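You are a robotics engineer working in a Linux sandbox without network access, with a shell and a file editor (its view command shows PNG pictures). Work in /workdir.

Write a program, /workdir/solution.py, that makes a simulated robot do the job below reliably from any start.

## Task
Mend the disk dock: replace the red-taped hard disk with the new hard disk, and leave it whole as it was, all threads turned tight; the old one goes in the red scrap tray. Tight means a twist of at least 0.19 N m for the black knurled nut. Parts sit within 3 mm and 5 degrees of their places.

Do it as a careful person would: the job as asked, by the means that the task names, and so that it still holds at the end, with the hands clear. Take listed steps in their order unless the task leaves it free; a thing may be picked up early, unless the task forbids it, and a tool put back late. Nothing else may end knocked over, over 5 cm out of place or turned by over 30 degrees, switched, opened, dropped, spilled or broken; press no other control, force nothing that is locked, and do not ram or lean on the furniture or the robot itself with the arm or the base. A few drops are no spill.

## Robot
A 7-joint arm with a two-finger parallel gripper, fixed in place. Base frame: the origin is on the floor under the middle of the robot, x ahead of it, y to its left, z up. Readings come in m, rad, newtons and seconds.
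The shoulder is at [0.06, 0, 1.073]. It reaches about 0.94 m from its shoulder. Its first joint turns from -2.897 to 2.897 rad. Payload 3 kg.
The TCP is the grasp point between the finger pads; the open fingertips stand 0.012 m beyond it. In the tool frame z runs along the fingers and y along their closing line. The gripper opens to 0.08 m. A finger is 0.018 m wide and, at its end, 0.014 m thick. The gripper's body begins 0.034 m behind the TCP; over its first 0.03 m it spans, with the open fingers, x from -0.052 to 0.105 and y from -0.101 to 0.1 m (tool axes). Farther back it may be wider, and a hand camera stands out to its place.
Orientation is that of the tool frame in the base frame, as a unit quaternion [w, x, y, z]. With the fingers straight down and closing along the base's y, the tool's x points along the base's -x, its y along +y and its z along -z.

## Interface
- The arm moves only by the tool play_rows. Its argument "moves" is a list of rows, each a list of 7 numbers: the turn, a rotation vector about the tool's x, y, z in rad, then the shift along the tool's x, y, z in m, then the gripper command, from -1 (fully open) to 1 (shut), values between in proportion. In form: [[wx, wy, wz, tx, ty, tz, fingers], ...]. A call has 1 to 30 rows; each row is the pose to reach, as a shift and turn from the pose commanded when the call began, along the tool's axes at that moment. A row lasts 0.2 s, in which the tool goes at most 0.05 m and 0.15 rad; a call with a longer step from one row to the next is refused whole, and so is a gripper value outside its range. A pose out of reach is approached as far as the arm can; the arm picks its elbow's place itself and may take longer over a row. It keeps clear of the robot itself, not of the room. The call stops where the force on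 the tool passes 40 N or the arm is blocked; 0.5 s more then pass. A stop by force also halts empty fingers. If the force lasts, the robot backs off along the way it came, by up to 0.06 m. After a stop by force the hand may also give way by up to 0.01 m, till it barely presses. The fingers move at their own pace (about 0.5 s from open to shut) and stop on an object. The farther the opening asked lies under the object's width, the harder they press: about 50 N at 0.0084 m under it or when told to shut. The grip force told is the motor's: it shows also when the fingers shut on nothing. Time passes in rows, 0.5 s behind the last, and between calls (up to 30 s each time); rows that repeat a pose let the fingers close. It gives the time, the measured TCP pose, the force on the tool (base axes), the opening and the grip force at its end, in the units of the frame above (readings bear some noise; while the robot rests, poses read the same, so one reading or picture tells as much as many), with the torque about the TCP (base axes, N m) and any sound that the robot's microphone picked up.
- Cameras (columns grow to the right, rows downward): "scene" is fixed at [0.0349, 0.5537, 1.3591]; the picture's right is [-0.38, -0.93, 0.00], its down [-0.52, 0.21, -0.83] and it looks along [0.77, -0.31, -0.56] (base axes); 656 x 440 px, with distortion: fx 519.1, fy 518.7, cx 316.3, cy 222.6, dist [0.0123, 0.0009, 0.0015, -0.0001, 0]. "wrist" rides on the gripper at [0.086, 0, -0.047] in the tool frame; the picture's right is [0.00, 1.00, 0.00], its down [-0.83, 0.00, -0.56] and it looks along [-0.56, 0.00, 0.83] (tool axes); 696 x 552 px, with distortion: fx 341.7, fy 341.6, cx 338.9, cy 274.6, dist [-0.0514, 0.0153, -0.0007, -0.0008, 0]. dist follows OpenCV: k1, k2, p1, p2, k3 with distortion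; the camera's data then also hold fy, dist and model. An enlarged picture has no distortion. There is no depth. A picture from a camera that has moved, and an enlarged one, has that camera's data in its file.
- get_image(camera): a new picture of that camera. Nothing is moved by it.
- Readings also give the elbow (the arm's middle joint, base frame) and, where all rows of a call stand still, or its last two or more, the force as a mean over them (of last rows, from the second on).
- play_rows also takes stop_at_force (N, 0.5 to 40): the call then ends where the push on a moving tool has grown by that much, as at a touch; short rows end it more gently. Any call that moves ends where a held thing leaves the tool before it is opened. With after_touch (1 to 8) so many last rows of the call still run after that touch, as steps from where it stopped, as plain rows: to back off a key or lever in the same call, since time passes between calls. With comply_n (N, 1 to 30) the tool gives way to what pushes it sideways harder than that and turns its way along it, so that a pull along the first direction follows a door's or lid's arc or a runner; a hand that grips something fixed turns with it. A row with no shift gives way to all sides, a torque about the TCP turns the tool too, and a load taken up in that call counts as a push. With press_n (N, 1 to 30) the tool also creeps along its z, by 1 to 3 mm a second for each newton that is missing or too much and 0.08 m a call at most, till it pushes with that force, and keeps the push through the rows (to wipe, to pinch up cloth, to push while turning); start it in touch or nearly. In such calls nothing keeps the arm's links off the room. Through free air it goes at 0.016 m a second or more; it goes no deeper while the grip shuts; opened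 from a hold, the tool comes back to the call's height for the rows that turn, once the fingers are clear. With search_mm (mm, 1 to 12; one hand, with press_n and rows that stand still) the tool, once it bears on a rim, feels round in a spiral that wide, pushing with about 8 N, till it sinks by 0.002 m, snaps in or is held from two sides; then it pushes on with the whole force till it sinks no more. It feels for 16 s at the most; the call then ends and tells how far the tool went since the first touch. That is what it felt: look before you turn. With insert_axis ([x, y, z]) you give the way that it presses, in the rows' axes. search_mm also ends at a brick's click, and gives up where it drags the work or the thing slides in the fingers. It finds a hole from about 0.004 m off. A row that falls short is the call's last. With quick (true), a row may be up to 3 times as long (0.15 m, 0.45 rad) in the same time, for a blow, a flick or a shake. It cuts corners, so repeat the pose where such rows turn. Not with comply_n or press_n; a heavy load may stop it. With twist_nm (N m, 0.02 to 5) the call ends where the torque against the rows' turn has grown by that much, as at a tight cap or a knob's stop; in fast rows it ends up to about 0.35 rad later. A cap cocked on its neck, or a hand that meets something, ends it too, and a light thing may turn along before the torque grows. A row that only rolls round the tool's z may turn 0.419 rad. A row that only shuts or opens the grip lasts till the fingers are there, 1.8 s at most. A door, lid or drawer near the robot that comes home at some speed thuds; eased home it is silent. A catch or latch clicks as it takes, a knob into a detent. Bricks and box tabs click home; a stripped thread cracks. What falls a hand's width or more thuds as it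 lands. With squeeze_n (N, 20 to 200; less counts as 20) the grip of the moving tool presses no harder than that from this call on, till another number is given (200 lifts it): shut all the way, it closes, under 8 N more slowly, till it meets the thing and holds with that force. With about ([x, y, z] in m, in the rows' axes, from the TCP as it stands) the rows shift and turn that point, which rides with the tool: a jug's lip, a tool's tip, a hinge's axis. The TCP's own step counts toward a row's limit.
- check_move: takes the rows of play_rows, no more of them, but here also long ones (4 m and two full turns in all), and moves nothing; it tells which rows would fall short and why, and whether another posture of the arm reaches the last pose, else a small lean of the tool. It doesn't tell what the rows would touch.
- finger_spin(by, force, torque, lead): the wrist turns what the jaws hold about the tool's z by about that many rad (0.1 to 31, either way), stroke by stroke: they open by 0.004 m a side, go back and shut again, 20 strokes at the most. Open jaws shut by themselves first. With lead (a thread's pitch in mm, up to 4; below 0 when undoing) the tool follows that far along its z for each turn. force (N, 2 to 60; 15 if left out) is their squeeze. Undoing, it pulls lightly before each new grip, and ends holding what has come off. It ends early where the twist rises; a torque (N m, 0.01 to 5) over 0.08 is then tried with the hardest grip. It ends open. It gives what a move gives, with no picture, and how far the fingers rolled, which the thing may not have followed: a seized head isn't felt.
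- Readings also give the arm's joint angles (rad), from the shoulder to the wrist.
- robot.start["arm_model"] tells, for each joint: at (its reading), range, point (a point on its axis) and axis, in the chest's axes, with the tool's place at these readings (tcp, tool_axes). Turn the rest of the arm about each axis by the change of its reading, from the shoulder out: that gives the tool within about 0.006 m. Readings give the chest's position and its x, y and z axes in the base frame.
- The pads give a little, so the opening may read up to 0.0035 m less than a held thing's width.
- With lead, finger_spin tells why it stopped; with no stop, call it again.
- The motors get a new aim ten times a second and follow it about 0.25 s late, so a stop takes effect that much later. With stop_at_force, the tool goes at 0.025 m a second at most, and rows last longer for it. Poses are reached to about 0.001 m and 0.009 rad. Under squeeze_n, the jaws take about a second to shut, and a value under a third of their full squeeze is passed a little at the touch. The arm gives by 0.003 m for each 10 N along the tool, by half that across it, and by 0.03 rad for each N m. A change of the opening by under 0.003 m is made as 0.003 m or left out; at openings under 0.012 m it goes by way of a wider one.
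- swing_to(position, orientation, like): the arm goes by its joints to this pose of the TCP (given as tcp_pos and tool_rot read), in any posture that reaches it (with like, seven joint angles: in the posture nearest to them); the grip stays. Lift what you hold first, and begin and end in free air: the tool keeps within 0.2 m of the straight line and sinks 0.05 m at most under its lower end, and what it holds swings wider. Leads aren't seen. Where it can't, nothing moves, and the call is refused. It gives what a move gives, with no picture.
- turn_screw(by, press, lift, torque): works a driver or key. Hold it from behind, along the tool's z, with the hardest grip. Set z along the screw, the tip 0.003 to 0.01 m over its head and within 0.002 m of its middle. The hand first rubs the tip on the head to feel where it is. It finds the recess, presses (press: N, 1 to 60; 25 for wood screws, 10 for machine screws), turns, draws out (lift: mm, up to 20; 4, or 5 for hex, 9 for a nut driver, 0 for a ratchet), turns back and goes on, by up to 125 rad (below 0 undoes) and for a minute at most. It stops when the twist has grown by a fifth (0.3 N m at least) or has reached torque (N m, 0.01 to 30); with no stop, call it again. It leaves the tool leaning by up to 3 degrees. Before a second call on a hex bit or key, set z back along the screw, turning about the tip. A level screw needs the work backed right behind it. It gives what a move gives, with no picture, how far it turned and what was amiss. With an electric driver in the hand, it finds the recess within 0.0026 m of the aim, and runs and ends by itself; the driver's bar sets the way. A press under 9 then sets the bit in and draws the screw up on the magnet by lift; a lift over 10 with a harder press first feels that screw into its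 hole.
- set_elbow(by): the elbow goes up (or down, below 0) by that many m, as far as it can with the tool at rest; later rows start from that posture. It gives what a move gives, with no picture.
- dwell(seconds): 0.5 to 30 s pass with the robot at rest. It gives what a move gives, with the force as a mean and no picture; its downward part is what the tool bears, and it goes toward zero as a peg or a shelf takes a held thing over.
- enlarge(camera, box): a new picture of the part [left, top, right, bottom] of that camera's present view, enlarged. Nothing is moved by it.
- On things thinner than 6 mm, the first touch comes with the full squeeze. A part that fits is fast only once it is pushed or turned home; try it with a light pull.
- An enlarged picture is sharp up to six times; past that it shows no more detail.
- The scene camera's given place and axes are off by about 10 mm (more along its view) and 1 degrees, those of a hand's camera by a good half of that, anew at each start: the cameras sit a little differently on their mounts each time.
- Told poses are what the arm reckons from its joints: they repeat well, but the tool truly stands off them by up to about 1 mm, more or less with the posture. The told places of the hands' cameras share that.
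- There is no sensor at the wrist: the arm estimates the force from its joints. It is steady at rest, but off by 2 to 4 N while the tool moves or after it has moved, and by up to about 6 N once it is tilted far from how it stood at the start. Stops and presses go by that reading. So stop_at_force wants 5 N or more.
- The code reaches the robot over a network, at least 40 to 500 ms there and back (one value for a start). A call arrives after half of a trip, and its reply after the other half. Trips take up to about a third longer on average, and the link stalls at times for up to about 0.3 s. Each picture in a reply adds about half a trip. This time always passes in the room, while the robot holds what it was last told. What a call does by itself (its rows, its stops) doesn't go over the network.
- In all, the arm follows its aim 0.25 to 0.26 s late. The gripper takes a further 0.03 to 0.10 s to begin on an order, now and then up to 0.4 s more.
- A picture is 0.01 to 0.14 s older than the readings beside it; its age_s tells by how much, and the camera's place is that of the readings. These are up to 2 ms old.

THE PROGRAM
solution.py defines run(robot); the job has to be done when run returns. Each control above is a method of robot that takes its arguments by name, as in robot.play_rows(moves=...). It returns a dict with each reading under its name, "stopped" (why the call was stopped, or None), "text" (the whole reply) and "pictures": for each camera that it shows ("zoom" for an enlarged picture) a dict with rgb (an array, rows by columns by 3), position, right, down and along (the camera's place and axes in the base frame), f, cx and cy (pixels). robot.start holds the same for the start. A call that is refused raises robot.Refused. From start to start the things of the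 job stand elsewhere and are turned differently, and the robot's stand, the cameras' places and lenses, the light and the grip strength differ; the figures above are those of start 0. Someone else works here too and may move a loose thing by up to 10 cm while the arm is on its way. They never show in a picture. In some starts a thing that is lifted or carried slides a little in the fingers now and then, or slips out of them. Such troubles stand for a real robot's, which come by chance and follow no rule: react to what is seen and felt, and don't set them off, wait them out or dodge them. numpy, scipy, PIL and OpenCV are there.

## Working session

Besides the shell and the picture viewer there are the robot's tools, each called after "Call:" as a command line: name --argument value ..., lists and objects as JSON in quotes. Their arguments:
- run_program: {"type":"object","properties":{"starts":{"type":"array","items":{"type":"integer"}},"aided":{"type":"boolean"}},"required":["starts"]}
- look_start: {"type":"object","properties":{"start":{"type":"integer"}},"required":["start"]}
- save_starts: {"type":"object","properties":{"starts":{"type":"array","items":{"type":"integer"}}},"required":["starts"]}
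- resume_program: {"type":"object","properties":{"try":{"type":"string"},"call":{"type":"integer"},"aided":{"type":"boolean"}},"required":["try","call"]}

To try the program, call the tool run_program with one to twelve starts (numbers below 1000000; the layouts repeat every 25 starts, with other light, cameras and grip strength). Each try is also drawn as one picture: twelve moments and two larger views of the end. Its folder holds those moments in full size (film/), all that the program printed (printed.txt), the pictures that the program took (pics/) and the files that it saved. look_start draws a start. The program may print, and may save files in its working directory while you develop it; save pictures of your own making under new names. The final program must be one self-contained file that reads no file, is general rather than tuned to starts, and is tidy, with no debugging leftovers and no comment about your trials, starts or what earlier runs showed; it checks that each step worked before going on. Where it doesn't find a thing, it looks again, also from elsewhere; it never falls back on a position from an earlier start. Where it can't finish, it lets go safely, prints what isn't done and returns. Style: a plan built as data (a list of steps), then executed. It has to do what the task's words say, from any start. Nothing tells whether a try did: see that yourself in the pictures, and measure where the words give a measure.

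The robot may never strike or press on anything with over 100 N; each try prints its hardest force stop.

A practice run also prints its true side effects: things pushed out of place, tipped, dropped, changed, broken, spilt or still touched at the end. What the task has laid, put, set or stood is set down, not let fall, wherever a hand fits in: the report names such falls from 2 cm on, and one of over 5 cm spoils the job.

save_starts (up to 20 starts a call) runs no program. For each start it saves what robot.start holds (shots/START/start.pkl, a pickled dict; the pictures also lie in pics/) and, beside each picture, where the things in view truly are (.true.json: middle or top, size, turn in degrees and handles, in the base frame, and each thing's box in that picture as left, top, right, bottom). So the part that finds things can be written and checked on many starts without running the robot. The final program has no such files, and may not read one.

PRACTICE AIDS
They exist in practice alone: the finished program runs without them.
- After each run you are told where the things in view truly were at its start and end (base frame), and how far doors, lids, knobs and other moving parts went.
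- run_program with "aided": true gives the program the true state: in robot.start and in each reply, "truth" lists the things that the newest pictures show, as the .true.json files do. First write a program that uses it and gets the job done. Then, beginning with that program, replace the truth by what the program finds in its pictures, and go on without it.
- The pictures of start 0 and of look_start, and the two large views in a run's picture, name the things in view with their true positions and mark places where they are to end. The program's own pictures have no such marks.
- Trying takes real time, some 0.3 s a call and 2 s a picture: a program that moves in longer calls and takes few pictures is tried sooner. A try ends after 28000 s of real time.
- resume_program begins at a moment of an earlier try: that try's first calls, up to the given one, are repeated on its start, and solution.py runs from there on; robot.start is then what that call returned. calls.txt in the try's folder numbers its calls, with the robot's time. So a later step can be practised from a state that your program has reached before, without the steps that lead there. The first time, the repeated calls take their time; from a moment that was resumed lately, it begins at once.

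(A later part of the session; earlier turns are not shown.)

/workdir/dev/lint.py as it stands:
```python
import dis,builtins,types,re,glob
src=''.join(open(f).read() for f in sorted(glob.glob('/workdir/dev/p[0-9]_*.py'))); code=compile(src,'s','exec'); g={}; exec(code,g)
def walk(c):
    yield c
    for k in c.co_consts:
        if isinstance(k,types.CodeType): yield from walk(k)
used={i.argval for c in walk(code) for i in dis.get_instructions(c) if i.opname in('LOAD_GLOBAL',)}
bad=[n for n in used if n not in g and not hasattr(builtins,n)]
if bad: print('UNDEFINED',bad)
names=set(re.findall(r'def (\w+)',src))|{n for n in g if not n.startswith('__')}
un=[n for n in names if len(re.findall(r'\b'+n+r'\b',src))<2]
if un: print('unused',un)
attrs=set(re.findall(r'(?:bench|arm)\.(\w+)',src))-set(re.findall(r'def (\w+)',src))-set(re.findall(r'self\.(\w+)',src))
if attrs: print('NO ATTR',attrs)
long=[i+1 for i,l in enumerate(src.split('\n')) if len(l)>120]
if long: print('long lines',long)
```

```bash
cd /workdir; wc -l dev/p*.py; cat dev/build.sh; ls runs | tail -20
```

```text
  262 dev/p1_geometry.py
  222 dev/p2_vision.py
  166 dev/p3_find.py
  185 dev/p4_arm.py
  306 dev/p5_job.py
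  219 dev/p6_hand.py
  349 dev/p7_steps.py
 1709 total
#!/bin/bash
# build.sh [final | <run folder> <call>]
cd /workdir; cat dev/p[0-9]_*.py > solution.py
if [ "$1" != final ]; then cat dev/recorder.py >> solution.py; fi
if [ -n "$2" ]; then echo "RESUME = ('/workdir/runs/$1', $2)" >> solution.py; fi
python3 -c "import solution"; rm -rf __pycache__
python3 dev/lint.py
014_start7
014_start8
015_start12
015_start21
015_start8
016_start12
016_start8
017_start37
017_start8
018_start8
019_start12
019_start37
019_start8
020_start10
020_start11
020_start20
020_start5
021_start10
021_start11
021_start5
```

```bash
cd /workdir; cat dev/p1_geometry.py dev/p2_vision.py
```

```text
"""Mend the disk dock: swap the red-taped hard disk for the new one and close the dock again.

Things are found by their colour and then measured by fitting the edges of their known shapes to
pictures of the hand camera, whose mount is calibrated on the dock first. The job itself is the
list PLAN at the end of this file.
"""
import contextlib
from collections import namedtuple

import cv2
import numpy as np
from scipy import linalg, ndimage
from scipy.spatial.transform import Rotation

# ---------------------------------------------------------------------------------------------
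# Poses (4 x 4 matrices)
# ---------------------------------------------------------------------------------------------

UP = np.array([0.0, 0.0, 1.0])


def shift(x=0.0, y=0.0, z=0.0):
    pose = np.eye(4)
    pose[:3, 3] = x, y, z
    return pose


def turn(x=0.0, y=0.0, z=0.0):
    pose = np.eye(4)
    pose[:3, :3] = cv2.Rodrigues(np.array([x, y, z], float))[0]
    return pose


def nudge(six):
    """The pose of a shift (first three numbers) and a rotation vector (last three)."""
    return shift(*six[:3]) @ turn(*six[3:])


def upright(x, y, z, yaw):
    return shift(x, y, z) @ turn(z=yaw)


def inverse(pose):
    back = np.eye(4)
    back[:3, :3] = pose[:3, :3].T
    back[:3, 3] = -pose[:3, :3].T @ pose[:3, 3]
    return back


def apply(pose, points):
    return np.asarray(points, float) @ pose[:3, :3].T + pose[:3, 3]


def rotvec(pose):
    return Rotation.from_matrix(pose[:3, :3]).as_rotvec()


def yaw_of(pose):
    return np.arctan2(pose[1, 0], pose[0, 0])


def wrap(angle):
    return (angle + np.pi) % (2 * np.pi) - np.pi


def apart(a, b):
    """Distance and angle between two poses."""
    return np.linalg.norm(a[:3, 3] - b[:3, 3]), np.linalg.norm(rotvec(inverse(a) @ b))


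def unit(vectors):
    return vectors / np.maximum(np.linalg.norm(vectors, axis=-1, keepdims=True), 1e-12)


def aligning(one, other):
    """The least turn that brings one unit vector onto another."""
    axis = np.cross(one, other)
    angle = np.arctan2(np.linalg.norm(axis), np.dot(one, other))
    return turn(*angle * unit(axis if angle < 3.14 else linalg.null_space([one])[:, 0]))


def grid(xs, ys, zs):
    return np.stack(np.meshgrid(xs, ys, zs, indexing="ij"), -1).reshape(-1, 3)


# ---------------------------------------------------------------------------------------------
# Shapes: lists of solids that tell their visible edges, what they hide and how far away they are
# ---------------------------------------------------------------------------------------------


class Box:
    def __init__(self, low, high, fillet=0.0):
        low, high = np.array(low, float), np.array(high, float)
        self.middle, self.half = (low + high) / 2, np.abs(high - low) / 2
        self.fillet = fillet
        self.corners = self.skin(0.06)

    def edges(self, eye, spacing):
        """Yields the points along each edge that faces the eye, and the edge's direction."""
        core, axes, seen_from = self.half - self.fillet, np.eye(3), eye - self.middle
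        for along, a, b in ((0, 1, 2), (1, 2, 0), (2, 0, 1)):
            count = int(np.clip(2 * core[along] / spacing, 3, 40))
            run = np.outer((np.arange(count) + 1) / (count + 1) * 2 - 1, axes[along] * core[along])
            for side_a, side_b in ((1, 1), (1, -1), (-1, 1), (-1, -1)):
                faces = int(side_a * seen_from[a] > self.half[a]) + int(side_b * seen_from[b] > self.half[b])
                if faces == 0:
                    continue
                corner = side_a * core[a] * axes[a] + side_b * core[b] * axes[b]
                out = unit(side_a * axes[a] + side_b * axes[b])
                if faces == 1:
                    grazing = unit(np.cross(axes[along], corner - seen_from))
                    out = grazing * np.sign(grazing @ out)
                yield self.middle + corner + self.fillet * out + run, np.tile(axes[along], (count, 1))

    def hides(self, eye, points, grow):
        rays = points - eye
        rays = np.where(np.abs(rays) < 1e-9, 1e-9, rays)
        half = self.half + grow - 0.3 * self.fillet
        one, two = (self.middle - half - eye) / rays, (self.middle + half - eye) / rays
        enter, leave = np.minimum(one, two).max(1), np.maximum(one, two).min(1)
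        return (enter < leave) & (enter < 1) & (leave > 0)

    def distance(self, points):
        over = np.abs(points - self.middle) - self.half
        return np.linalg.norm(np.maximum(over, 0), axis=1) + np.minimum(over.max(1), 0)

    def skin(self, spacing):
        """Points all over the surface."""
        points = grid(*(np.linspace(-h, h, int(np.ceil(2 * h / spacing)) + 1) for h in self.half))
        return self.middle + points[(np.abs(points) > self.half - 1e-9).any(1)]


def ring(x, y, z, radius, spacing):
    """Points on a level circle, with their outward and their tangent directions."""
    angles = np.linspace(0, 2 * np.pi, int(np.clip(2 * np.pi * radius / spacing, 16, 48)), endpoint=False)
    out = np.column_stack([np.cos(angles), np.sin(angles), np.zeros_like(angles)])
    return np.array([x, y, z]) + radius * out, out, np.cross([0, 0, 1], out)


class Rod(Box):
    """An upright cylinder."""

    def __init__(self, x, radius, foot, top):
        super().__init__((x - radius, -radius, foot), (x + radius, radius, top))
        self.corners = np.vstack([ring(x, 0, z, radius, 1)[0] for z in (foot, top)])

    def edges(self, eye, spacing):
        radius, seen_from = self.half[0], eye - self.middle
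        for end in (-1, 1):
            points, out, along = ring(*self.middle[:2], self.middle[2] + end * self.half[2], radius, spacing)
            seen = (out @ seen_from > radius) | (end * seen_from[2] > self.half[2])
            yield points[seen], along[seen]
        away = np.hypot(*seen_from[:2])
        if away > 1.2 * radius:
            count = int(np.clip(2 * self.half[2] / spacing, 3, 20))
            run = np.outer((np.arange(count) + 1) / (count + 1) * 2 - 1, [0, 0, self.half[2]])
            for side in (-1, 1):
                angle = np.arctan2(seen_from[1], seen_from[0]) + side * np.arccos(radius / away)
                flank = self.middle + radius * np.array([np.cos(angle), np.sin(angle), 0])
                yield flank + run, np.tile([0.0, 0.0, 1.0], (count, 1))

    def hides(self, eye, points, grow):
        start, rays = eye - self.middle, points - eye
        rise = np.where(np.abs(rays[:, 2]) < 1e-9, 1e-9, rays[:, 2])
        one, two = (-self.half[2] - grow - start[2]) / rise, (self.half[2] + grow - start[2]) / rise
        enter, leave = np.maximum(np.minimum(one, two), 0), np.minimum(np.maximum(one, two), 1)
        nearest = np.clip(-(rays[:, :2] @ start[:2]) / ((rays[:, :2] ** 2).sum(1) + 1e-12), enter, leave)
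        miss = np.linalg.norm(start[:2] + nearest[:, None] * rays[:, :2], axis=1)
        return (enter < leave) & (miss < self.half[0] + grow)


class Hole(Box):
    """An upright round hole: only its two rims count."""

    def __init__(self, x, radius, foot, top):
        super().__init__((x - radius, -radius, foot), (x + radius, radius, top))

    def edges(self, eye, spacing):
        end = np.sign(eye[2] - self.middle[2])
        points, _, along = ring(*self.middle[:2], self.middle[2] + end * self.half[2], self.half[0], spacing)
        yield points, along

    def hides(self, eye, points, grow):
        return np.zeros(len(points), bool)


Thing = namedtuple("Thing", "shape pose")

# The nut, the bar and a disk have their origin in their middle; a disk's green board faces its +x.
# The dock, the holder and the tray have theirs on the bench; the dock's x runs along the bar.
NUT_HALF = np.array([0.0122, 0.0122, 0.009])
BAR_HALF = np.array([0.11, 0.014, 0.006])
DISK_HALF = np.array([0.0075, 0.035, 0.05])
SLOTS = (-0.066, -0.028, 0.028, 0.066)
PINS = (-0.1, 0.1)
SLOT_MOUTH, POST_TOP, PIN_TOP, STUD_TOP = 0.0545, 0.1146, 0.123, 0.1346
DISK_SEAT, BAR_SEAT, NUT_SEAT = 0.0642, 0.1206, 0.1356
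HOLDER_SEAT, TRAY_FLOOR = 0.0562, 0.004


def disk_at(x, z):
    return Box((x, 0, z) - DISK_HALF, (x, 0, z) + DISK_HALF, fillet=0.001)


def bar_at(z):
    holes = [Hole(x, 0.0036, z - BAR_HALF[2], z + BAR_HALF[2]) for x in (0.0, *PINS)]
    return [Box((0, 0, z) - BAR_HALF, (0, 0, z) + BAR_HALF, fillet=0.0005)] + holes


def nut_at(z):
    return Rod(0, NUT_HALF[0], z - NUT_HALF[2], z + NUT_HALF[2])


NUT, BAR, DISK = [nut_at(0)], bar_at(0), [disk_at(0, 0)]
DOCK = ([Box((-0.11, -0.046, 0), (0.11, 0.046, SLOT_MOUTH)), Rod(0, 0.003, POST_TOP, STUD_TOP - 0.001)]
        + [Rod(x, 0.0046, SLOT_MOUTH, POST_TOP) for x in (0.0, *PINS)]
        + [Rod(x, 0.003, POST_TOP, PIN_TOP) for x in PINS])
WHOLE_DOCK = DOCK + [disk_at(x, DISK_SEAT) for x in SLOTS] + bar_at(BAR_SEAT) + [nut_at(NUT_SEAT)]
HOLDER = [Box((-0.0317, -0.0478, 0), (0.0317, 0.0478, 0.0035)),
          Box((-0.0127, -0.0402, 0.0035), (0.0127, 0.0402, 0.0333))]
FULL_HOLDER = HOLDER + [disk_at(0, HOLDER_SEAT)]
TRAY = [Box((-0.0625, -0.075, 0), (0.0625, 0.075, 0.03))]
TRAY_WALLS = ([Box((-0.0625, -0.075, 0), (0.0625, 0.075, TRAY_FLOOR))]
              + [Box((side * 0.058, -0.075, 0), (side * 0.0625, 0.075, 0.03)) for side in (-1, 1)]
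              + [Box((-0.0625, side * 0.07, 0), (0.0625, side * 0.075, 0.03)) for side in (-1, 1)])
HAND = [Box((-0.022, -0.103, -0.05), (0.022, 0.103, -0.034)), Box((-0.033, -0.103, -0.13), (0.033, 0.103, -0.05)),
        Box((0.06, -0.022, -0.085), (0.11, 0.022, -0.034)), Box((-0.055, -0.025, -0.1), (-0.03, 0.025, -0.055)),
        Box((-0.07, -0.07, -0.26), (0.07, 0.07, -0.125))]


def fingers(gap):
    """Both fingers in the tool's frame: the tips, and in steps their flaring roots."""
    steps = ((0.009, 0.0, 0.014, -0.007, 0.012), (0.0095, 0.007, 0.018, -0.013, -0.007),
             (0.010, 0.009, 0.024, -0.022, -0.013), (0.011, 0.012, 0.030, -0.04, -0.022))
    return [Box((-x, side * (gap / 2 + inner), back), (x, side * (gap / 2 + outer), front))
            for side in (-1, 1) for x, inner, outer, back, front in steps]


def top_face(shape, up):
    """The outward direction of the face that ends on top when a part is let go with this direction up."""
    axis = np.argmax(np.abs(up) / shape[0].half)
    return np.sign(up[axis]) * np.eye(3)[axis]


def settled(shape, pose, level):
    """The pose in which a part comes to rest when it is let go just over this level."""
    top = top_face(shape, pose[2, :3])
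    rest = aligning(pose[:3, :3] @ top, UP) @ pose
    rest[:3, 3] = *pose[:2, 3], level + np.abs(top) @ shape[0].half
    return rest


def skin(shape, spacing=0.01):
    return np.vstack([solid.skin(spacing) for solid in shape])


def clearance(points, things):
    """The least distance from these points to these things."""
    return min((solid.distance(apply(inverse(pose), points)).min() for shape, pose in things for solid in shape),
               default=1.0)


# ---------------------------------------------------------------------------------------------
# Pictures, and fitting shapes to them
# ---------------------------------------------------------------------------------------------

# hue, its tolerance (degrees), least and most saturation
COLOURS = {"blue": (219, 14, 0.33, 1.0), "mat": (180, 22, 0.2, 1.0), "red": (2, 12, 0.55, 1.0),
           "pink": (341, 22, 0.16, 0.53)}


class View:
    """One picture, with the camera's told pose and the correction of its mount."""

    def __init__(self, picture, mount=np.eye(4), in_front=()):
        self.rgb = np.ascontiguousarray(picture["rgb"], dtype=np.uint8)
        self.smooth = cv2.GaussianBlur(self.rgb.astype(np.float32), (0, 0), 0.7)
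        self.told = shift(*picture["position"])
        axes = np.column_stack([picture["right"], picture["down"], picture["along"]])
        self.told[:3, :3] = Rotation.from_matrix(axes).as_matrix()
        self.focal = np.array([picture["f"], picture.get("fy", picture["f"])])
        self.centre = np.array([picture["cx"], picture["cy"]])
        self.dist = np.array(picture.get("dist", np.zeros(5)), float)
        self.mount, self.in_front = mount, list(in_front)

    @property
    def camera(self):
        return self.told @ self.mount

    def lens(self, points):
        """Pixels of points that are given in the camera's frame."""
        k1, k2, p1, p2, k3 = self.dist
        x, y = np.clip(points[:, :2] / np.maximum(points[:, 2:], 1e-4), -3, 3).T
        r2 = x * x + y * y
        gain = 1 + r2 * (k1 + r2 * (k2 + r2 * k3))
        bent = np.column_stack([x * gain + 2 * p1 * x * y + p2 * (r2 + 2 * x * x),
                                y * gain + 2 * p2 * x * y + p1 * (r2 + 2 * y * y)])
        return bent * self.focal + self.centre

    def project(self, points):
        return self.lens(apply(inverse(self.camera), points))

    def on_level(self, pixels, z):
        """Where the rays of these pixels meet the height z."""
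        matrix = np.array([[self.focal[0], 0, self.centre[0]], [0, self.focal[1], self.centre[1]], [0, 0, 1]])
        flat = cv2.undistortPoints(np.asarray(pixels, float).reshape(-1, 1, 2), matrix, self.dist)[:, 0]
        rays = np.column_stack([flat, np.ones(len(flat))]) @ self.camera[:3, :3].T
        eye = self.camera[:3, 3]
        return eye + rays * ((z - eye[2]) / np.minimum(rays[:, 2], -1e-3))[:, None]

    def framed(self, pixels, margin=3):
        return ((pixels > margin) & (pixels < np.array(self.rgb.shape[1::-1]) - 1 - margin)).all(1)

    def sees(self, points, things=(), grow=0.001):
        """Which points lie in the picture, hidden neither by the hand nor by these things."""
        seen = self.framed(self.project(points))
        for shape, pose in self.in_front + list(things):
            back = inverse(pose)
            eye, local = apply(back, self.camera[:3, 3]), apply(back, points)
            for solid in shape:
                seen &= ~solid.hides(eye, local, grow)
        return seen

    def coloured(self, name):
        """The mask of the pixels that have this colour."""
        hue, tolerance, least, most = COLOURS[name]
        h, s, v = cv2.split(cv2.cvtColor(self.smooth / 255, cv2.COLOR_RGB2HSV))
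        return (np.abs((h - hue + 180) % 360 - 180) < tolerance) & (s > least) & (s <= most) & (v > 0.12)

    def floor(self, z):
        """For each pixel, where its ray meets the height z."""
        return self.on_level(np.argwhere(np.ones(self.rgb.shape[:2]))[:, ::-1], z)

    def changed(self, earlier, z):
        """The mask of the pixels that differ from an earlier view from the same place, over a top at height z."""
        source = earlier.project(self.floor(z)).reshape(*self.rgb.shape[:2], 2).astype(np.float32)
        before = cv2.remap(earlier.smooth, source, None, cv2.INTER_LINEAR, borderMode=cv2.BORDER_REPLICATE)
        before *= np.median((self.smooth + 1) / (before + 1), axis=(0, 1))
        near = np.ones((3, 3))
        excess = np.maximum(self.smooth - cv2.dilate(before, near), cv2.erode(before, near) - self.smooth)
        return (excess > 3 + 0.05 * (before + self.smooth)).any(2)

    def read(self, image, points):
        """The values of an image of this view's size at these points."""
        pixels = np.clip(np.rint(self.project(points)), 0, np.array(image.shape[1::-1]) - 1).astype(int)
        return image[pixels[:, 1], pixels[:, 0]]

    def silhouette(self, shape, pose):
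        """One polygon for each solid of the shape."""
        local = [apply(inverse(self.camera) @ pose, solid.corners) for solid in shape]
        ahead = [points[points[:, 2] > 0.01] for points in local]
        return [cv2.convexHull(self.lens(points).astype(np.float32))[:, 0] for points in ahead if len(points) > 2]

    def covered(self, things):
        """The mask of the pixels that the hand or these things cover."""
        mask = np.zeros(self.rgb.shape[:2], np.uint8)
        for thing in self.in_front + list(things):
            for polygon in self.silhouette(*thing):
                cv2.fillConvexPoly(mask, np.rint(polygon).astype(np.int32), 1)
        return cv2.dilate(mask, np.ones((7, 7))) > 0

    def outline(self, shape, pose, others=()):
        """Visible edge points of a shape (in its own frame), their pixels and normals in the picture."""
        eye = apply(inverse(pose), self.camera[:3, 3])
        spacing = 7 * np.linalg.norm(eye - shape[0].middle) / self.focal[0]
        points, along = (np.vstack(part) for part in
                         zip(*(edge for solid in shape for edge in solid.edges(eye, spacing))))
        seen = self.sees(apply(pose, points), others)
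        for solid in shape:
            seen &= ~solid.hides(eye, points, -0.0002)
        points, along = points[seen], along[seen]
        pixels = self.project(apply(pose, points))
        tangent = unit(self.project(apply(pose, points + 1e-4 * along)) - pixels)
        return points, pixels, tangent[:, ::-1] * (1, -1)

    def edge_offsets(self, pixels, normals, reach):
        """How far along each normal the likeliest edge lies, and how distinct it is (0 to 1)."""
        steps = np.arange(-np.ceil(reach) - 1, np.ceil(reach) + 1.1, 0.5)
        profile = 0
        for aside in (-1.5, 0, 1.5):
            at = (pixels + aside * normals[:, ::-1] * (1, -1))[:, None] + steps[:, None] * normals[:, None]
            profile = profile + cv2.remap(self.smooth, at.astype(np.float32), None, cv2.INTER_CUBIC,
                                          borderMode=cv2.BORDER_REPLICATE) / 3
        slope, steps = np.linalg.norm(profile[:, 2:] - profile[:, :-2], axis=2), steps[2:-2]
        before, here, after = slope[:, :-2], slope[:, 1:-1], slope[:, 2:]
        merit = np.sqrt(here) * ((here >= before) & (here > after)) * np.exp(-(steps / reach) ** 2)
        best = np.arange(len(pixels)), merit.argmax(1)
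        bend = np.minimum(before[best] - 2 * here[best] + after[best], -1e-6)
        offsets = steps[best[1]] + 0.25 * np.clip((before[best] - after[best]) / bend, -1, 1)
        return offsets, np.clip((here[best] - 2.5) / 8, 0, 1) * (merit[best] > 0)

    def match(self, shape, pose, reach, others=()):
        """Pairs the edge points of a shape with edges in the picture."""
        points, pixels, normals = self.outline(shape, pose, others)
        if len(points) == 0:
            return Match(self, points, normals, *np.zeros((3, 0)))
        offsets, weights = self.edge_offsets(pixels, normals, reach)
        tolerances = 1 + 0.0004 * self.focal[0] / apply(inverse(self.camera) @ pose, points)[:, 2]
        return Match(self, points, normals, (pixels * normals).sum(1) + offsets, weights, tolerances)


class Match(namedtuple("Match", "view points normals targets weights tolerances")):
    def misses(self, camera, pose):
        pixels = self.view.lens(apply(inverse(camera) @ pose, self.points))
        return (pixels * self.normals).sum(1) - self.targets


def robust_steps(misses, matches, values, spread, scale):
    """Gauss-Newton steps that discount outliers; spread is how far each value may stray from zero.

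    Also gives the share of the edges that agree with the result, in the direction where it is least.
    """
    prior = np.diag(spread ** -2.0)
    weights = np.concatenate([match.weights for match in matches])
    tolerances = np.concatenate([match.tolerances for match in matches])
    for _ in range(4):
        now = misses(values)
        slopes = np.column_stack([(misses(values + 1e-6 * step) - now) / 1e-6 for step in np.eye(len(values))])
        trusted = slopes.T * (weights / (1 + (now / scale) ** 2) ** 2)
        values = values - np.linalg.solve(trusted @ slopes + prior, trusted @ now + prior @ values)
    agreeing = (np.abs(misses(values)) < tolerances) & (weights > 0.05)
    shares = linalg.eigvalsh((slopes.T * agreeing) @ slopes + prior, slopes.T @ slopes + prior)
    return values, min(shares[0], agreeing.sum() / max(len(agreeing), 30))


def resting(pose):
    """The spread for a thing that can only slide and turn on a level top."""
    vertical = np.arange(3) == np.abs(pose[2, :3]).argmax()
    return np.concatenate([np.where(vertical, 1e-6, 0.02), np.where(vertical, 0.3, 1e-6)])


NEARLY_LEVEL = np.array([0.02, 0.02, 0.01, 0.02, 0.02, 0.1])
ANYHOW = np.array([0.02, 0.02, 0.02, 0.3, 0.3, 0.3])
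WIDE, NARROW = (16, 12, 8, 5, 3, 2, 2), (6, 4, 3, 2, 2)      # how far edges are sought, in pixels
GOOD_FIT, SURE_FIT = 0.5, 0.75


def fit(views, shape, guess, spread, reaches=WIDE, others=()):
    """The pose near the guess at which the shape's edges fit the pictures, and how well they do."""
    values, quality = np.zeros(6), 0.0
    for reach in reaches:
        matches = [view.match(shape, guess @ nudge(values), reach, others) for view in views]

        def misses(trial):
            return np.concatenate([match.misses(match.view.camera, guess @ nudge(trial)) for match in matches])

        values, quality = robust_steps(misses, matches, values, spread, reach / 2)
    return guess @ nudge(values), quality


def best_fit(views, shape, guesses, spread, others=()):
    """The best fit from any of the guesses; a middling one is shaken, in case it has caught the wrong edges."""
    best, best_quality = None, 0.0
    for guess in guesses:
        pose, quality = fit(views, shape, guess, spread, WIDE, others)
        if best is None or quality > best_quality + 0.1:
            best, best_quality, start = pose, quality, guess
    for shake in [way * 0.007 * axis for axis in np.eye(3)[spread[:3] > 0.001][::-1] for way in (1, -1)]:
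        if best is not None and best_quality < SURE_FIT:
            pose, quality = fit(views, shape, start @ shift(*shake), spread, WIDE, others)
            if quality > best_quality:
                best, best_quality = pose, quality
    return best, best_quality


def fit_mount(views, shape, poses):
    """The correction of the camera's mount, and the true pose of a thing that each view has at its own."""
    spread = np.array([0.006, 0.006, 0.01, 0.012, 0.012, 0.012, 0.05, 0.05, 0.02, 1e-6, 1e-6, 0.3])
    values, quality = np.zeros(12), 0.0
    start = upright(*poses[0][:3, 3], yaw_of(poses[0]))
    for reach, scale in ((2, 30), (5, 3), (3, 1.5), (2, 1), (2, 1)):
        matches = [view.match(shape, pose, reach) for view, pose in zip(views, poses)]

        def misses(trial):
            mount, pose = nudge(trial[:6]), start @ nudge(trial[6:])
            return np.concatenate([match.misses(match.view.told @ mount, pose) for match in matches])

        values, quality = robust_steps(misses, matches, values, spread, scale)
        poses = [start @ nudge(values[6:])] * len(views)
        for view in views:
            view.mount = nudge(values[:6])
    return nudge(values[:6]), poses[0], quality
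```

```bash
cd /workdir; cat dev/p3_find.py dev/p4_arm.py
```

```text
def blobs(mask):
    """Yields the masks of the largest patches of a mask; patches that nearly touch count as one."""
    mask = cv2.morphologyEx(mask.astype(np.uint8), cv2.MORPH_OPEN, np.ones((3, 3)))
    _, labels, stats, _ = cv2.connectedComponentsWithStats(cv2.dilate(mask, np.ones((5, 5))))
    for label in 1 + np.argsort(-stats[1:, cv2.CC_STAT_AREA])[:12]:
        yield (labels == label) & (mask > 0)


class Ballot:
    """A view's pixels as votes for or against a thing being there; unknown pixels have no say."""

    def __init__(self, view, mask, unknown):
        self.view, self.mask = view, mask
        self.votes = np.where(mask, 1, np.where(unknown, 0, -1))[::2, ::2].astype(np.float32)

    def count(self, shape, pose):
        """The votes inside a shape's silhouette, and its area."""
        stencil = np.zeros(self.votes.shape, np.uint8)
        for polygon in self.view.silhouette(shape, pose):
            cv2.fillConvexPoly(stencil, np.rint(4 * polygon).astype(np.int32), 1, shift=3)
        area = 4.0 * cv2.countNonZero(stencil)
        return np.array([cv2.mean(self.votes, stencil)[0] * area, area])


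def tally(ballots, shape, pose):
    return np.mean([ballot.count(shape, pose) for ballot in ballots], axis=0)


def climb(ballots, shape, pose, steps):
    """Shifts and turns a shape as long as it gathers more votes; with a single view it stays on its level."""
    half = shape[0].half
    levers = np.concatenate([np.ones(3), np.maximum(np.sqrt(half @ half - half ** 2), 0.02)])
    ways = np.diag(1 / levers)[(ANYHOW if len(ballots) > 1 else resting(pose)) > 0.001]
    most = tally(ballots, shape, pose)[0]
    for step in steps:
        for _ in range(12):
            before = most
            for way in np.vstack([ways, -ways]):
                votes = tally(ballots, shape, pose @ nudge(step * way))[0]
                if votes > most:
                    most, pose = votes, pose @ nudge(step * way)
            if most == before:
                break
    return pose


def candidates(ballots, shape, rests):
    """Poses at which the shape would explain a patch of the ballots' masks, the best first.

    rests are poses that the shape may have when it is at x = y = 0.
    """
    def best(poses, count):
        return sorted(poses, key=lambda pose: -tally(ballots, shape, pose)[0])[:count]

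    found = []
    for ballot in ballots:
        for blob in blobs(ballot.mask):
            pixel, size = np.argwhere(blob).mean(0)[::-1], blob.sum()
            poses = [shift(*ballot.view.on_level([pixel], apply(rest, shape[0].middle)[2])[0, :2]) @ rest
                     for rest in rests]
            poses = [pose for pose in poses if size / 2.5 < ballot.count(shape, pose)[1] < size / 0.15]
            for pose in best([climb(ballots, shape, pose, (0.016, 0.008)) for pose in best(poses, 6)], 2):
                pose = climb(ballots, shape, pose, (0.004, 0.002, 0.004, 0.001))
                votes, area = tally(ballots, shape, pose)
                found.append((votes / max(area, size), pose))
    return [pose for score, pose in sorted(found, key=lambda pair: -pair[0]) if score > 0.15]


def turned_rests(z, lying=np.eye(4)):
    return [upright(0, 0, z, yaw) @ lying for yaw in np.linspace(0, np.pi, 6, endpoint=False)]


def all_rests(z):
    return [rest for top in np.eye(3)[::-1] for rest in turned_rests(z, aligning(top, UP))]


def facing_like(pose, model):
    """The pose or its half turn about its own z, whichever is closer to the model."""
    return pose if pose[:3, 0] @ model[:3, 0] >= 0 else pose @ turn(z=np.pi)


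def colours_at(views, points, things):
    """The red, green and blue values that the views show at these points."""
    return np.vstack([view.read(view.smooth, points[view.sees(points, things, 0)]) for view in views]).T


def disk_likeness(views, disk, things):
    """How well the views agree with a disk lying this way round: by its green board and its label's blue name."""
    def seen(x, zs):
        return colours_at(views, apply(disk, grid([x], np.linspace(-0.024, 0.024, 17), zs)), things)

    r, g, b = seen(0.008, (-0.0075, -0.012, -0.02))
    board = np.mean(g - np.maximum(r, b) > 0.13 * g + 1) - 0.2 if len(g) >= 12 else 0.0
    ends = [seen(-0.008, end * np.array([0.032, 0.034, 0.036])) for end in (1, -1)]
    blues = [np.mean((b - r) / (r + g + b + 1)) for r, g, b in ends if len(b) >= 12]
    return board + (blues[0] - blues[1] if len(blues) == 2 else 0.0)


def lettered_side(views, dock):
    """+1 or -1: on which y face of the dock the views show its lettering; 0 if they don't tell."""
    contrast = {1: 0.15, -1: 0.15}
    for side in contrast:
        face = apply(dock, grid(np.linspace(-0.08, 0.08, 80), [side * 0.0465], np.linspace(0.012, 0.048, 18)))
        for view in views:
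            seen = face[view.sees(face, [Thing(WHOLE_DOCK, dock)], 0)]
            if 2 * len(seen) > len(face) and side * unit(view.camera[:3, 3] - face.mean(0)) @ dock[:3, 1] > 0.15:
                light = np.log(view.read(view.smooth, seen).mean(1) + 8)
                contrast[side] = max(contrast[side], np.percentile(light, 97) - np.median(light))
    return int(np.sign(contrast[1] - contrast[-1])) if abs(contrast[1] - contrast[-1]) > 0.25 else 0


def taped_slots(views, dock):
    """The slots whose disks are red on top."""
    def redness(x):
        top = apply(dock, grid([x - 0.003, x + 0.003], np.linspace(-0.03, 0.03, 13), [DISK_SEAT + DISK_HALF[2]]))
        return np.concatenate([view.read(view.coloured("red"), top[view.sees(top, [Thing(WHOLE_DOCK, dock)], 0)])
                               for view in views]).mean()

    return [x for x in SLOTS if redness(x) > 0.4]


class MatMap:
    """A map from above of where the pictures show bare mat."""

    CELL, CELLS = 0.005, 241

    def __init__(self, views, things, middle):
        self.origin = middle[:2] - self.CELL * (self.CELLS // 2)
        steps = self.CELL * np.arange(self.CELLS)
        self.points = grid(self.origin[0] + steps, self.origin[1] + steps, [middle[2]])
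        bare, seen = np.zeros((2, len(self.points)), bool)
        for view in views:
            in_sight = view.framed(view.project(self.points)) & ~view.read(view.covered(things), self.points)
            seen |= in_sight
            bare |= in_sight & view.read(view.coloured("mat"), self.points)
        self.bare = ndimage.binary_closing(ndimage.binary_opening(self.square(bare), iterations=2))
        labels, _ = ndimage.label(self.bare | (self.distance_to(things) < 0.02))
        self.bare &= labels == labels[self.CELLS // 2, self.CELLS // 2]
        whole = np.zeros(self.bare.shape, np.uint8)
        if self.bare.any():
            cv2.fillConvexPoly(whole, cv2.convexHull(np.argwhere(self.bare)[:, ::-1].astype(np.int32)), 1)
        self.whole = whole > 0
        taken = ndimage.binary_erosion(self.whole, iterations=3) & self.square(seen) & ~self.bare
        self.strange = ndimage.binary_opening(taken & (self.distance_to(things) > 0.02), iterations=2)
        self.from_strange = self.distance_from(self.strange) - self.distance_from(~self.strange)

    def square(self, values):
        return values.reshape(self.CELLS, self.CELLS)

    def distance_to(self, things):
        """For each cell, how far away the nearest of these things stands."""
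        under = np.zeros((self.CELLS, self.CELLS), np.uint8)
        for shape, pose in things:
            corners = apply(pose, np.vstack([solid.corners for solid in shape]))
            cells = np.rint((corners[:, :2] - self.origin) / self.CELL).astype(np.int32)
            cv2.fillConvexPoly(under, cv2.convexHull(cells[:, ::-1].copy()), 1)
        return self.distance_from(under > 0)

    def distance_from(self, cells):
        return ndimage.distance_transform_edt(~cells) * self.CELL if cells.any() else np.ones(cells.shape)

    def read(self, values, points):
        cells = np.clip(np.rint((points[..., :2] - self.origin) / self.CELL), 0, self.CELLS - 1).astype(int)
        return values[cells[..., 0], cells[..., 1]]


# ---------------------------------------------------------------------------------------------
# The arm
# ---------------------------------------------------------------------------------------------

SHOULDER = np.array([0.06, 0.0, 1.073])
STRETCH = 0.71                      # the most that is asked of the arm, from shoulder to wrist
WRIST_BACK, WRIST_ASIDE = 0.207, 0.088
ROLL_MIDDLE, ROLL_PLAY = -0.785, 2.55
CAMERA = shift(0.086, 0, -0.047) @ turn(y=-0.5966) @ turn(z=np.pi / 2)
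DOWN = turn(x=np.pi)
FULLY_OPEN = 0.08
# bearing, distance and height from the shoulder: the hand passes between the shoulder and the mast
ROUND_MAST = ((2.6, 0.45, 0.08), (3.05, 0.42, 0.15), (3.05, 0.12, 0.15), (2.5, 0.12, 0.15), (1.9, 0.12, 0.15),
              (1.2, 0.12, 0.15), (1.2, 0.42, 0.1))


class Trouble(Exception):
    """A step did not work."""


def pointing_down(position, heading, lean=0.0):
    """A tool pose with the camera's side towards the heading; the fingers lean away from that side."""
    return upright(*position, heading) @ DOWN @ turn(y=-lean)


def aimed_at(point, heading, distance, lean=0.0, aside=0.0):
    """Such a tool pose, placed so that the camera has the point before it."""
    tool = pointing_down(point, heading, lean)
    return shift(*(point - apply(tool @ CAMERA, (aside, 0, distance)))) @ tool


def raised(pose, by):
    return shift(z=by) @ pose


def withdrawn(tool, by):
    """The tool's pose, moved up as steeply as a thing between the open fingers allows."""
    return shift(*by * unit(UP - tool[2, 1] * tool[:3, 1])) @ tool


def bearing(position):
    return np.arctan2(position[1] - SHOULDER[1], position[0] - SHOULDER[0])


def posture(tool):
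    """How far the arm is stretched at this tool pose, and its last joint's angle from mid-range."""
    local = apply(inverse(tool), SHOULDER) + (0, 0, WRIST_BACK)
    stretch = np.hypot(np.hypot(local[0], local[1]) - WRIST_ASIDE, local[2])
    return stretch, wrap(-np.arctan2(local[1], local[0]) - ROLL_MIDDLE)


def reachable(tool):
    stretch, roll = posture(tool)
    return stretch <= STRETCH and abs(roll) <= ROLL_PLAY


def drawn_in(tool):
    """The pose, brought towards the shoulder as far as the arm's length demands."""
    inward = unit((SHOULDER - tool[:3, 3]) * (1, 1, 0))
    for _ in range(200):
        if posture(tool)[0] <= STRETCH:
            break
        tool = shift(*0.003 * inward) @ tool
    return tool


def swing_and_heading(tool):
    """An orientation as a swing of the fingers from straight down and a heading."""
    swing = rotvec(aligning(-UP, tool[:3, 2]))
    return swing, yaw_of(turn(*-swing) @ tool)


class Arm:
    """Moves the tool between poses, all in the frame in which the hand camera's place is told."""

    def __init__(self, robot):
        self.robot = robot
        self.mount, self.offset = np.eye(4), np.zeros(3)
        self.opening, self.held_width = FULLY_OPEN, None
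        self.reading = self.tool = None
        self.sounds = ""
        self.note(robot.start)
        self.view(robot.start["pictures"]["wrist"])

    @property
    def gap(self):
        return self.reading["finger_gap"]

    @property
    def force(self):
        return np.array(self.reading.get("mean force", self.reading["ft_force"]), float)

    def note(self, reading):
        """Takes in the reply of a move; tells why it stopped, if it did."""
        self.reading = reading
        self.sounds += str(reading.get("heard", ""))
        w, x, y, z = reading["tool_rot"]
        self.tool = shift(*(reading["tcp_pos"] + self.offset))
        self.tool[:3, :3] = Rotation.from_quat([x, y, z, w]).as_matrix()
        return reading["stopped"] or ""

    def view(self, picture):
        view = View(picture, self.mount)
        self.tool = view.told @ inverse(CAMERA)
        self.offset = self.tool[:3, 3] - self.reading["tcp_pos"]
        view.in_front = [Thing(fingers(self.gap), self.tool)]
        return view

    def look(self):
        return self.view(self.robot.get_image(camera="wrist")["pictures"]["wrist"])

    def has_lost_hold(self):
        return self.held_width is not None and self.gap < self.held_width - 0.005

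    def rows(self, poses):
        return [[*map(float, rotvec(step)), *map(float, step[:3, 3]), float(1 - 2 * self.opening / FULLY_OPEN)]
                for step in inverse(self.tool) @ poses]

    def play(self, poses, **options):
        stopped = self.note(self.robot.play_rows(moves=self.rows(poses), **options))
        if self.has_lost_hold():
            raise Trouble("it slipped out of the fingers")
        return stopped

    def path(self, target, pace):
        """Poses on the straight way to the target, turning the way round that the last joint allows."""
        (swing, heading), (end_swing, end_heading) = swing_and_heading(self.tool), swing_and_heading(target)
        here, there = self.tool[:3, 3], target[:3, 3]
        roll = self.reading["joint angles"][6] - ROLL_MIDDLE
        expected = wrap(bearing(there) - bearing(here)) - (posture(target)[1] - roll)
        spin = expected + wrap(end_heading - heading - expected)
        turning = abs(spin) + np.linalg.norm(end_swing - swing)
        count = int(max(np.linalg.norm(there - here) / pace, turning / 0.14)) + 1
        return [shift(*(here + share * (there - here))) @ turn(*(swing + share * (end_swing - swing)))
                @ turn(z=heading + share * spin) @ DOWN for share in np.arange(1, count + 1) / count]

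    def swing(self, target):
        """Goes by the joints to a pose high in the air, into the posture with the elbow up; tells whether it could."""
        x, y, z, w = map(float, Rotation.from_matrix(target[:3, :3]).as_quat())
        like = [float(bearing(target[:3, 3])), 0.2, 0.0, 1.8, 0.0, 1.1, float(posture(target)[1] + ROLL_MIDDLE)]
        position = [*map(float, target[:3, 3] - self.offset)]
        try:
            return not self.note(self.robot.swing_to(position=position, orientation=[w, x, y, z], like=like))
        except self.robot.Refused:
            return False

    def round_mast(self):
        """Frees an arm that is behind the robot's mast; tells whether that way was open."""
        way = [pointing_down(SHOULDER + apply(turn(z=towards), (out, 0, up)), towards + np.pi / 2)
               for towards, out, up in ROUND_MAST]
        if "fall short" in self.robot.check_move(moves=self.rows(way))["text"]:
            return False
        for pose in way:
            self.move(pose)
        return True

    def move(self, target, pace=0.035):
        """Goes straight through free air, and makes sure that it has arrived."""
        for _ in range(5):
            poses = self.path(target, pace)
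            stopped = self.play(poses[:20] + poses[:20][-1:])
            if stopped:
                raise Trouble(f"the arm was {stopped}")
            distance, angle = apart(self.tool, target)
            if len(poses) <= 20 and distance < 0.004 and angle < 0.03:
                return
            if apart(self.tool, poses[:20][-1])[0] > 0.01:
                self.note(self.robot.set_elbow(by=0.15))
        raise Trouble("the arm does not reach where it should")

    def feel(self, target, force, pace=0.005):
        """Goes straight till the target or a touch; tells how far short it has stayed."""
        poses = self.path(target, max(pace, apart(self.tool, target)[0] / 25))
        self.play(poses, stop_at_force=force)
        return apart(self.tool, target)[0]

    def open(self, gap):
        self.opening, self.held_width = gap, None
        self.play([self.tool] * 2)

    def shut(self, squeeze=200):
        self.opening = 0.0
        self.play([self.tool] * 3, squeeze_n=squeeze)
```

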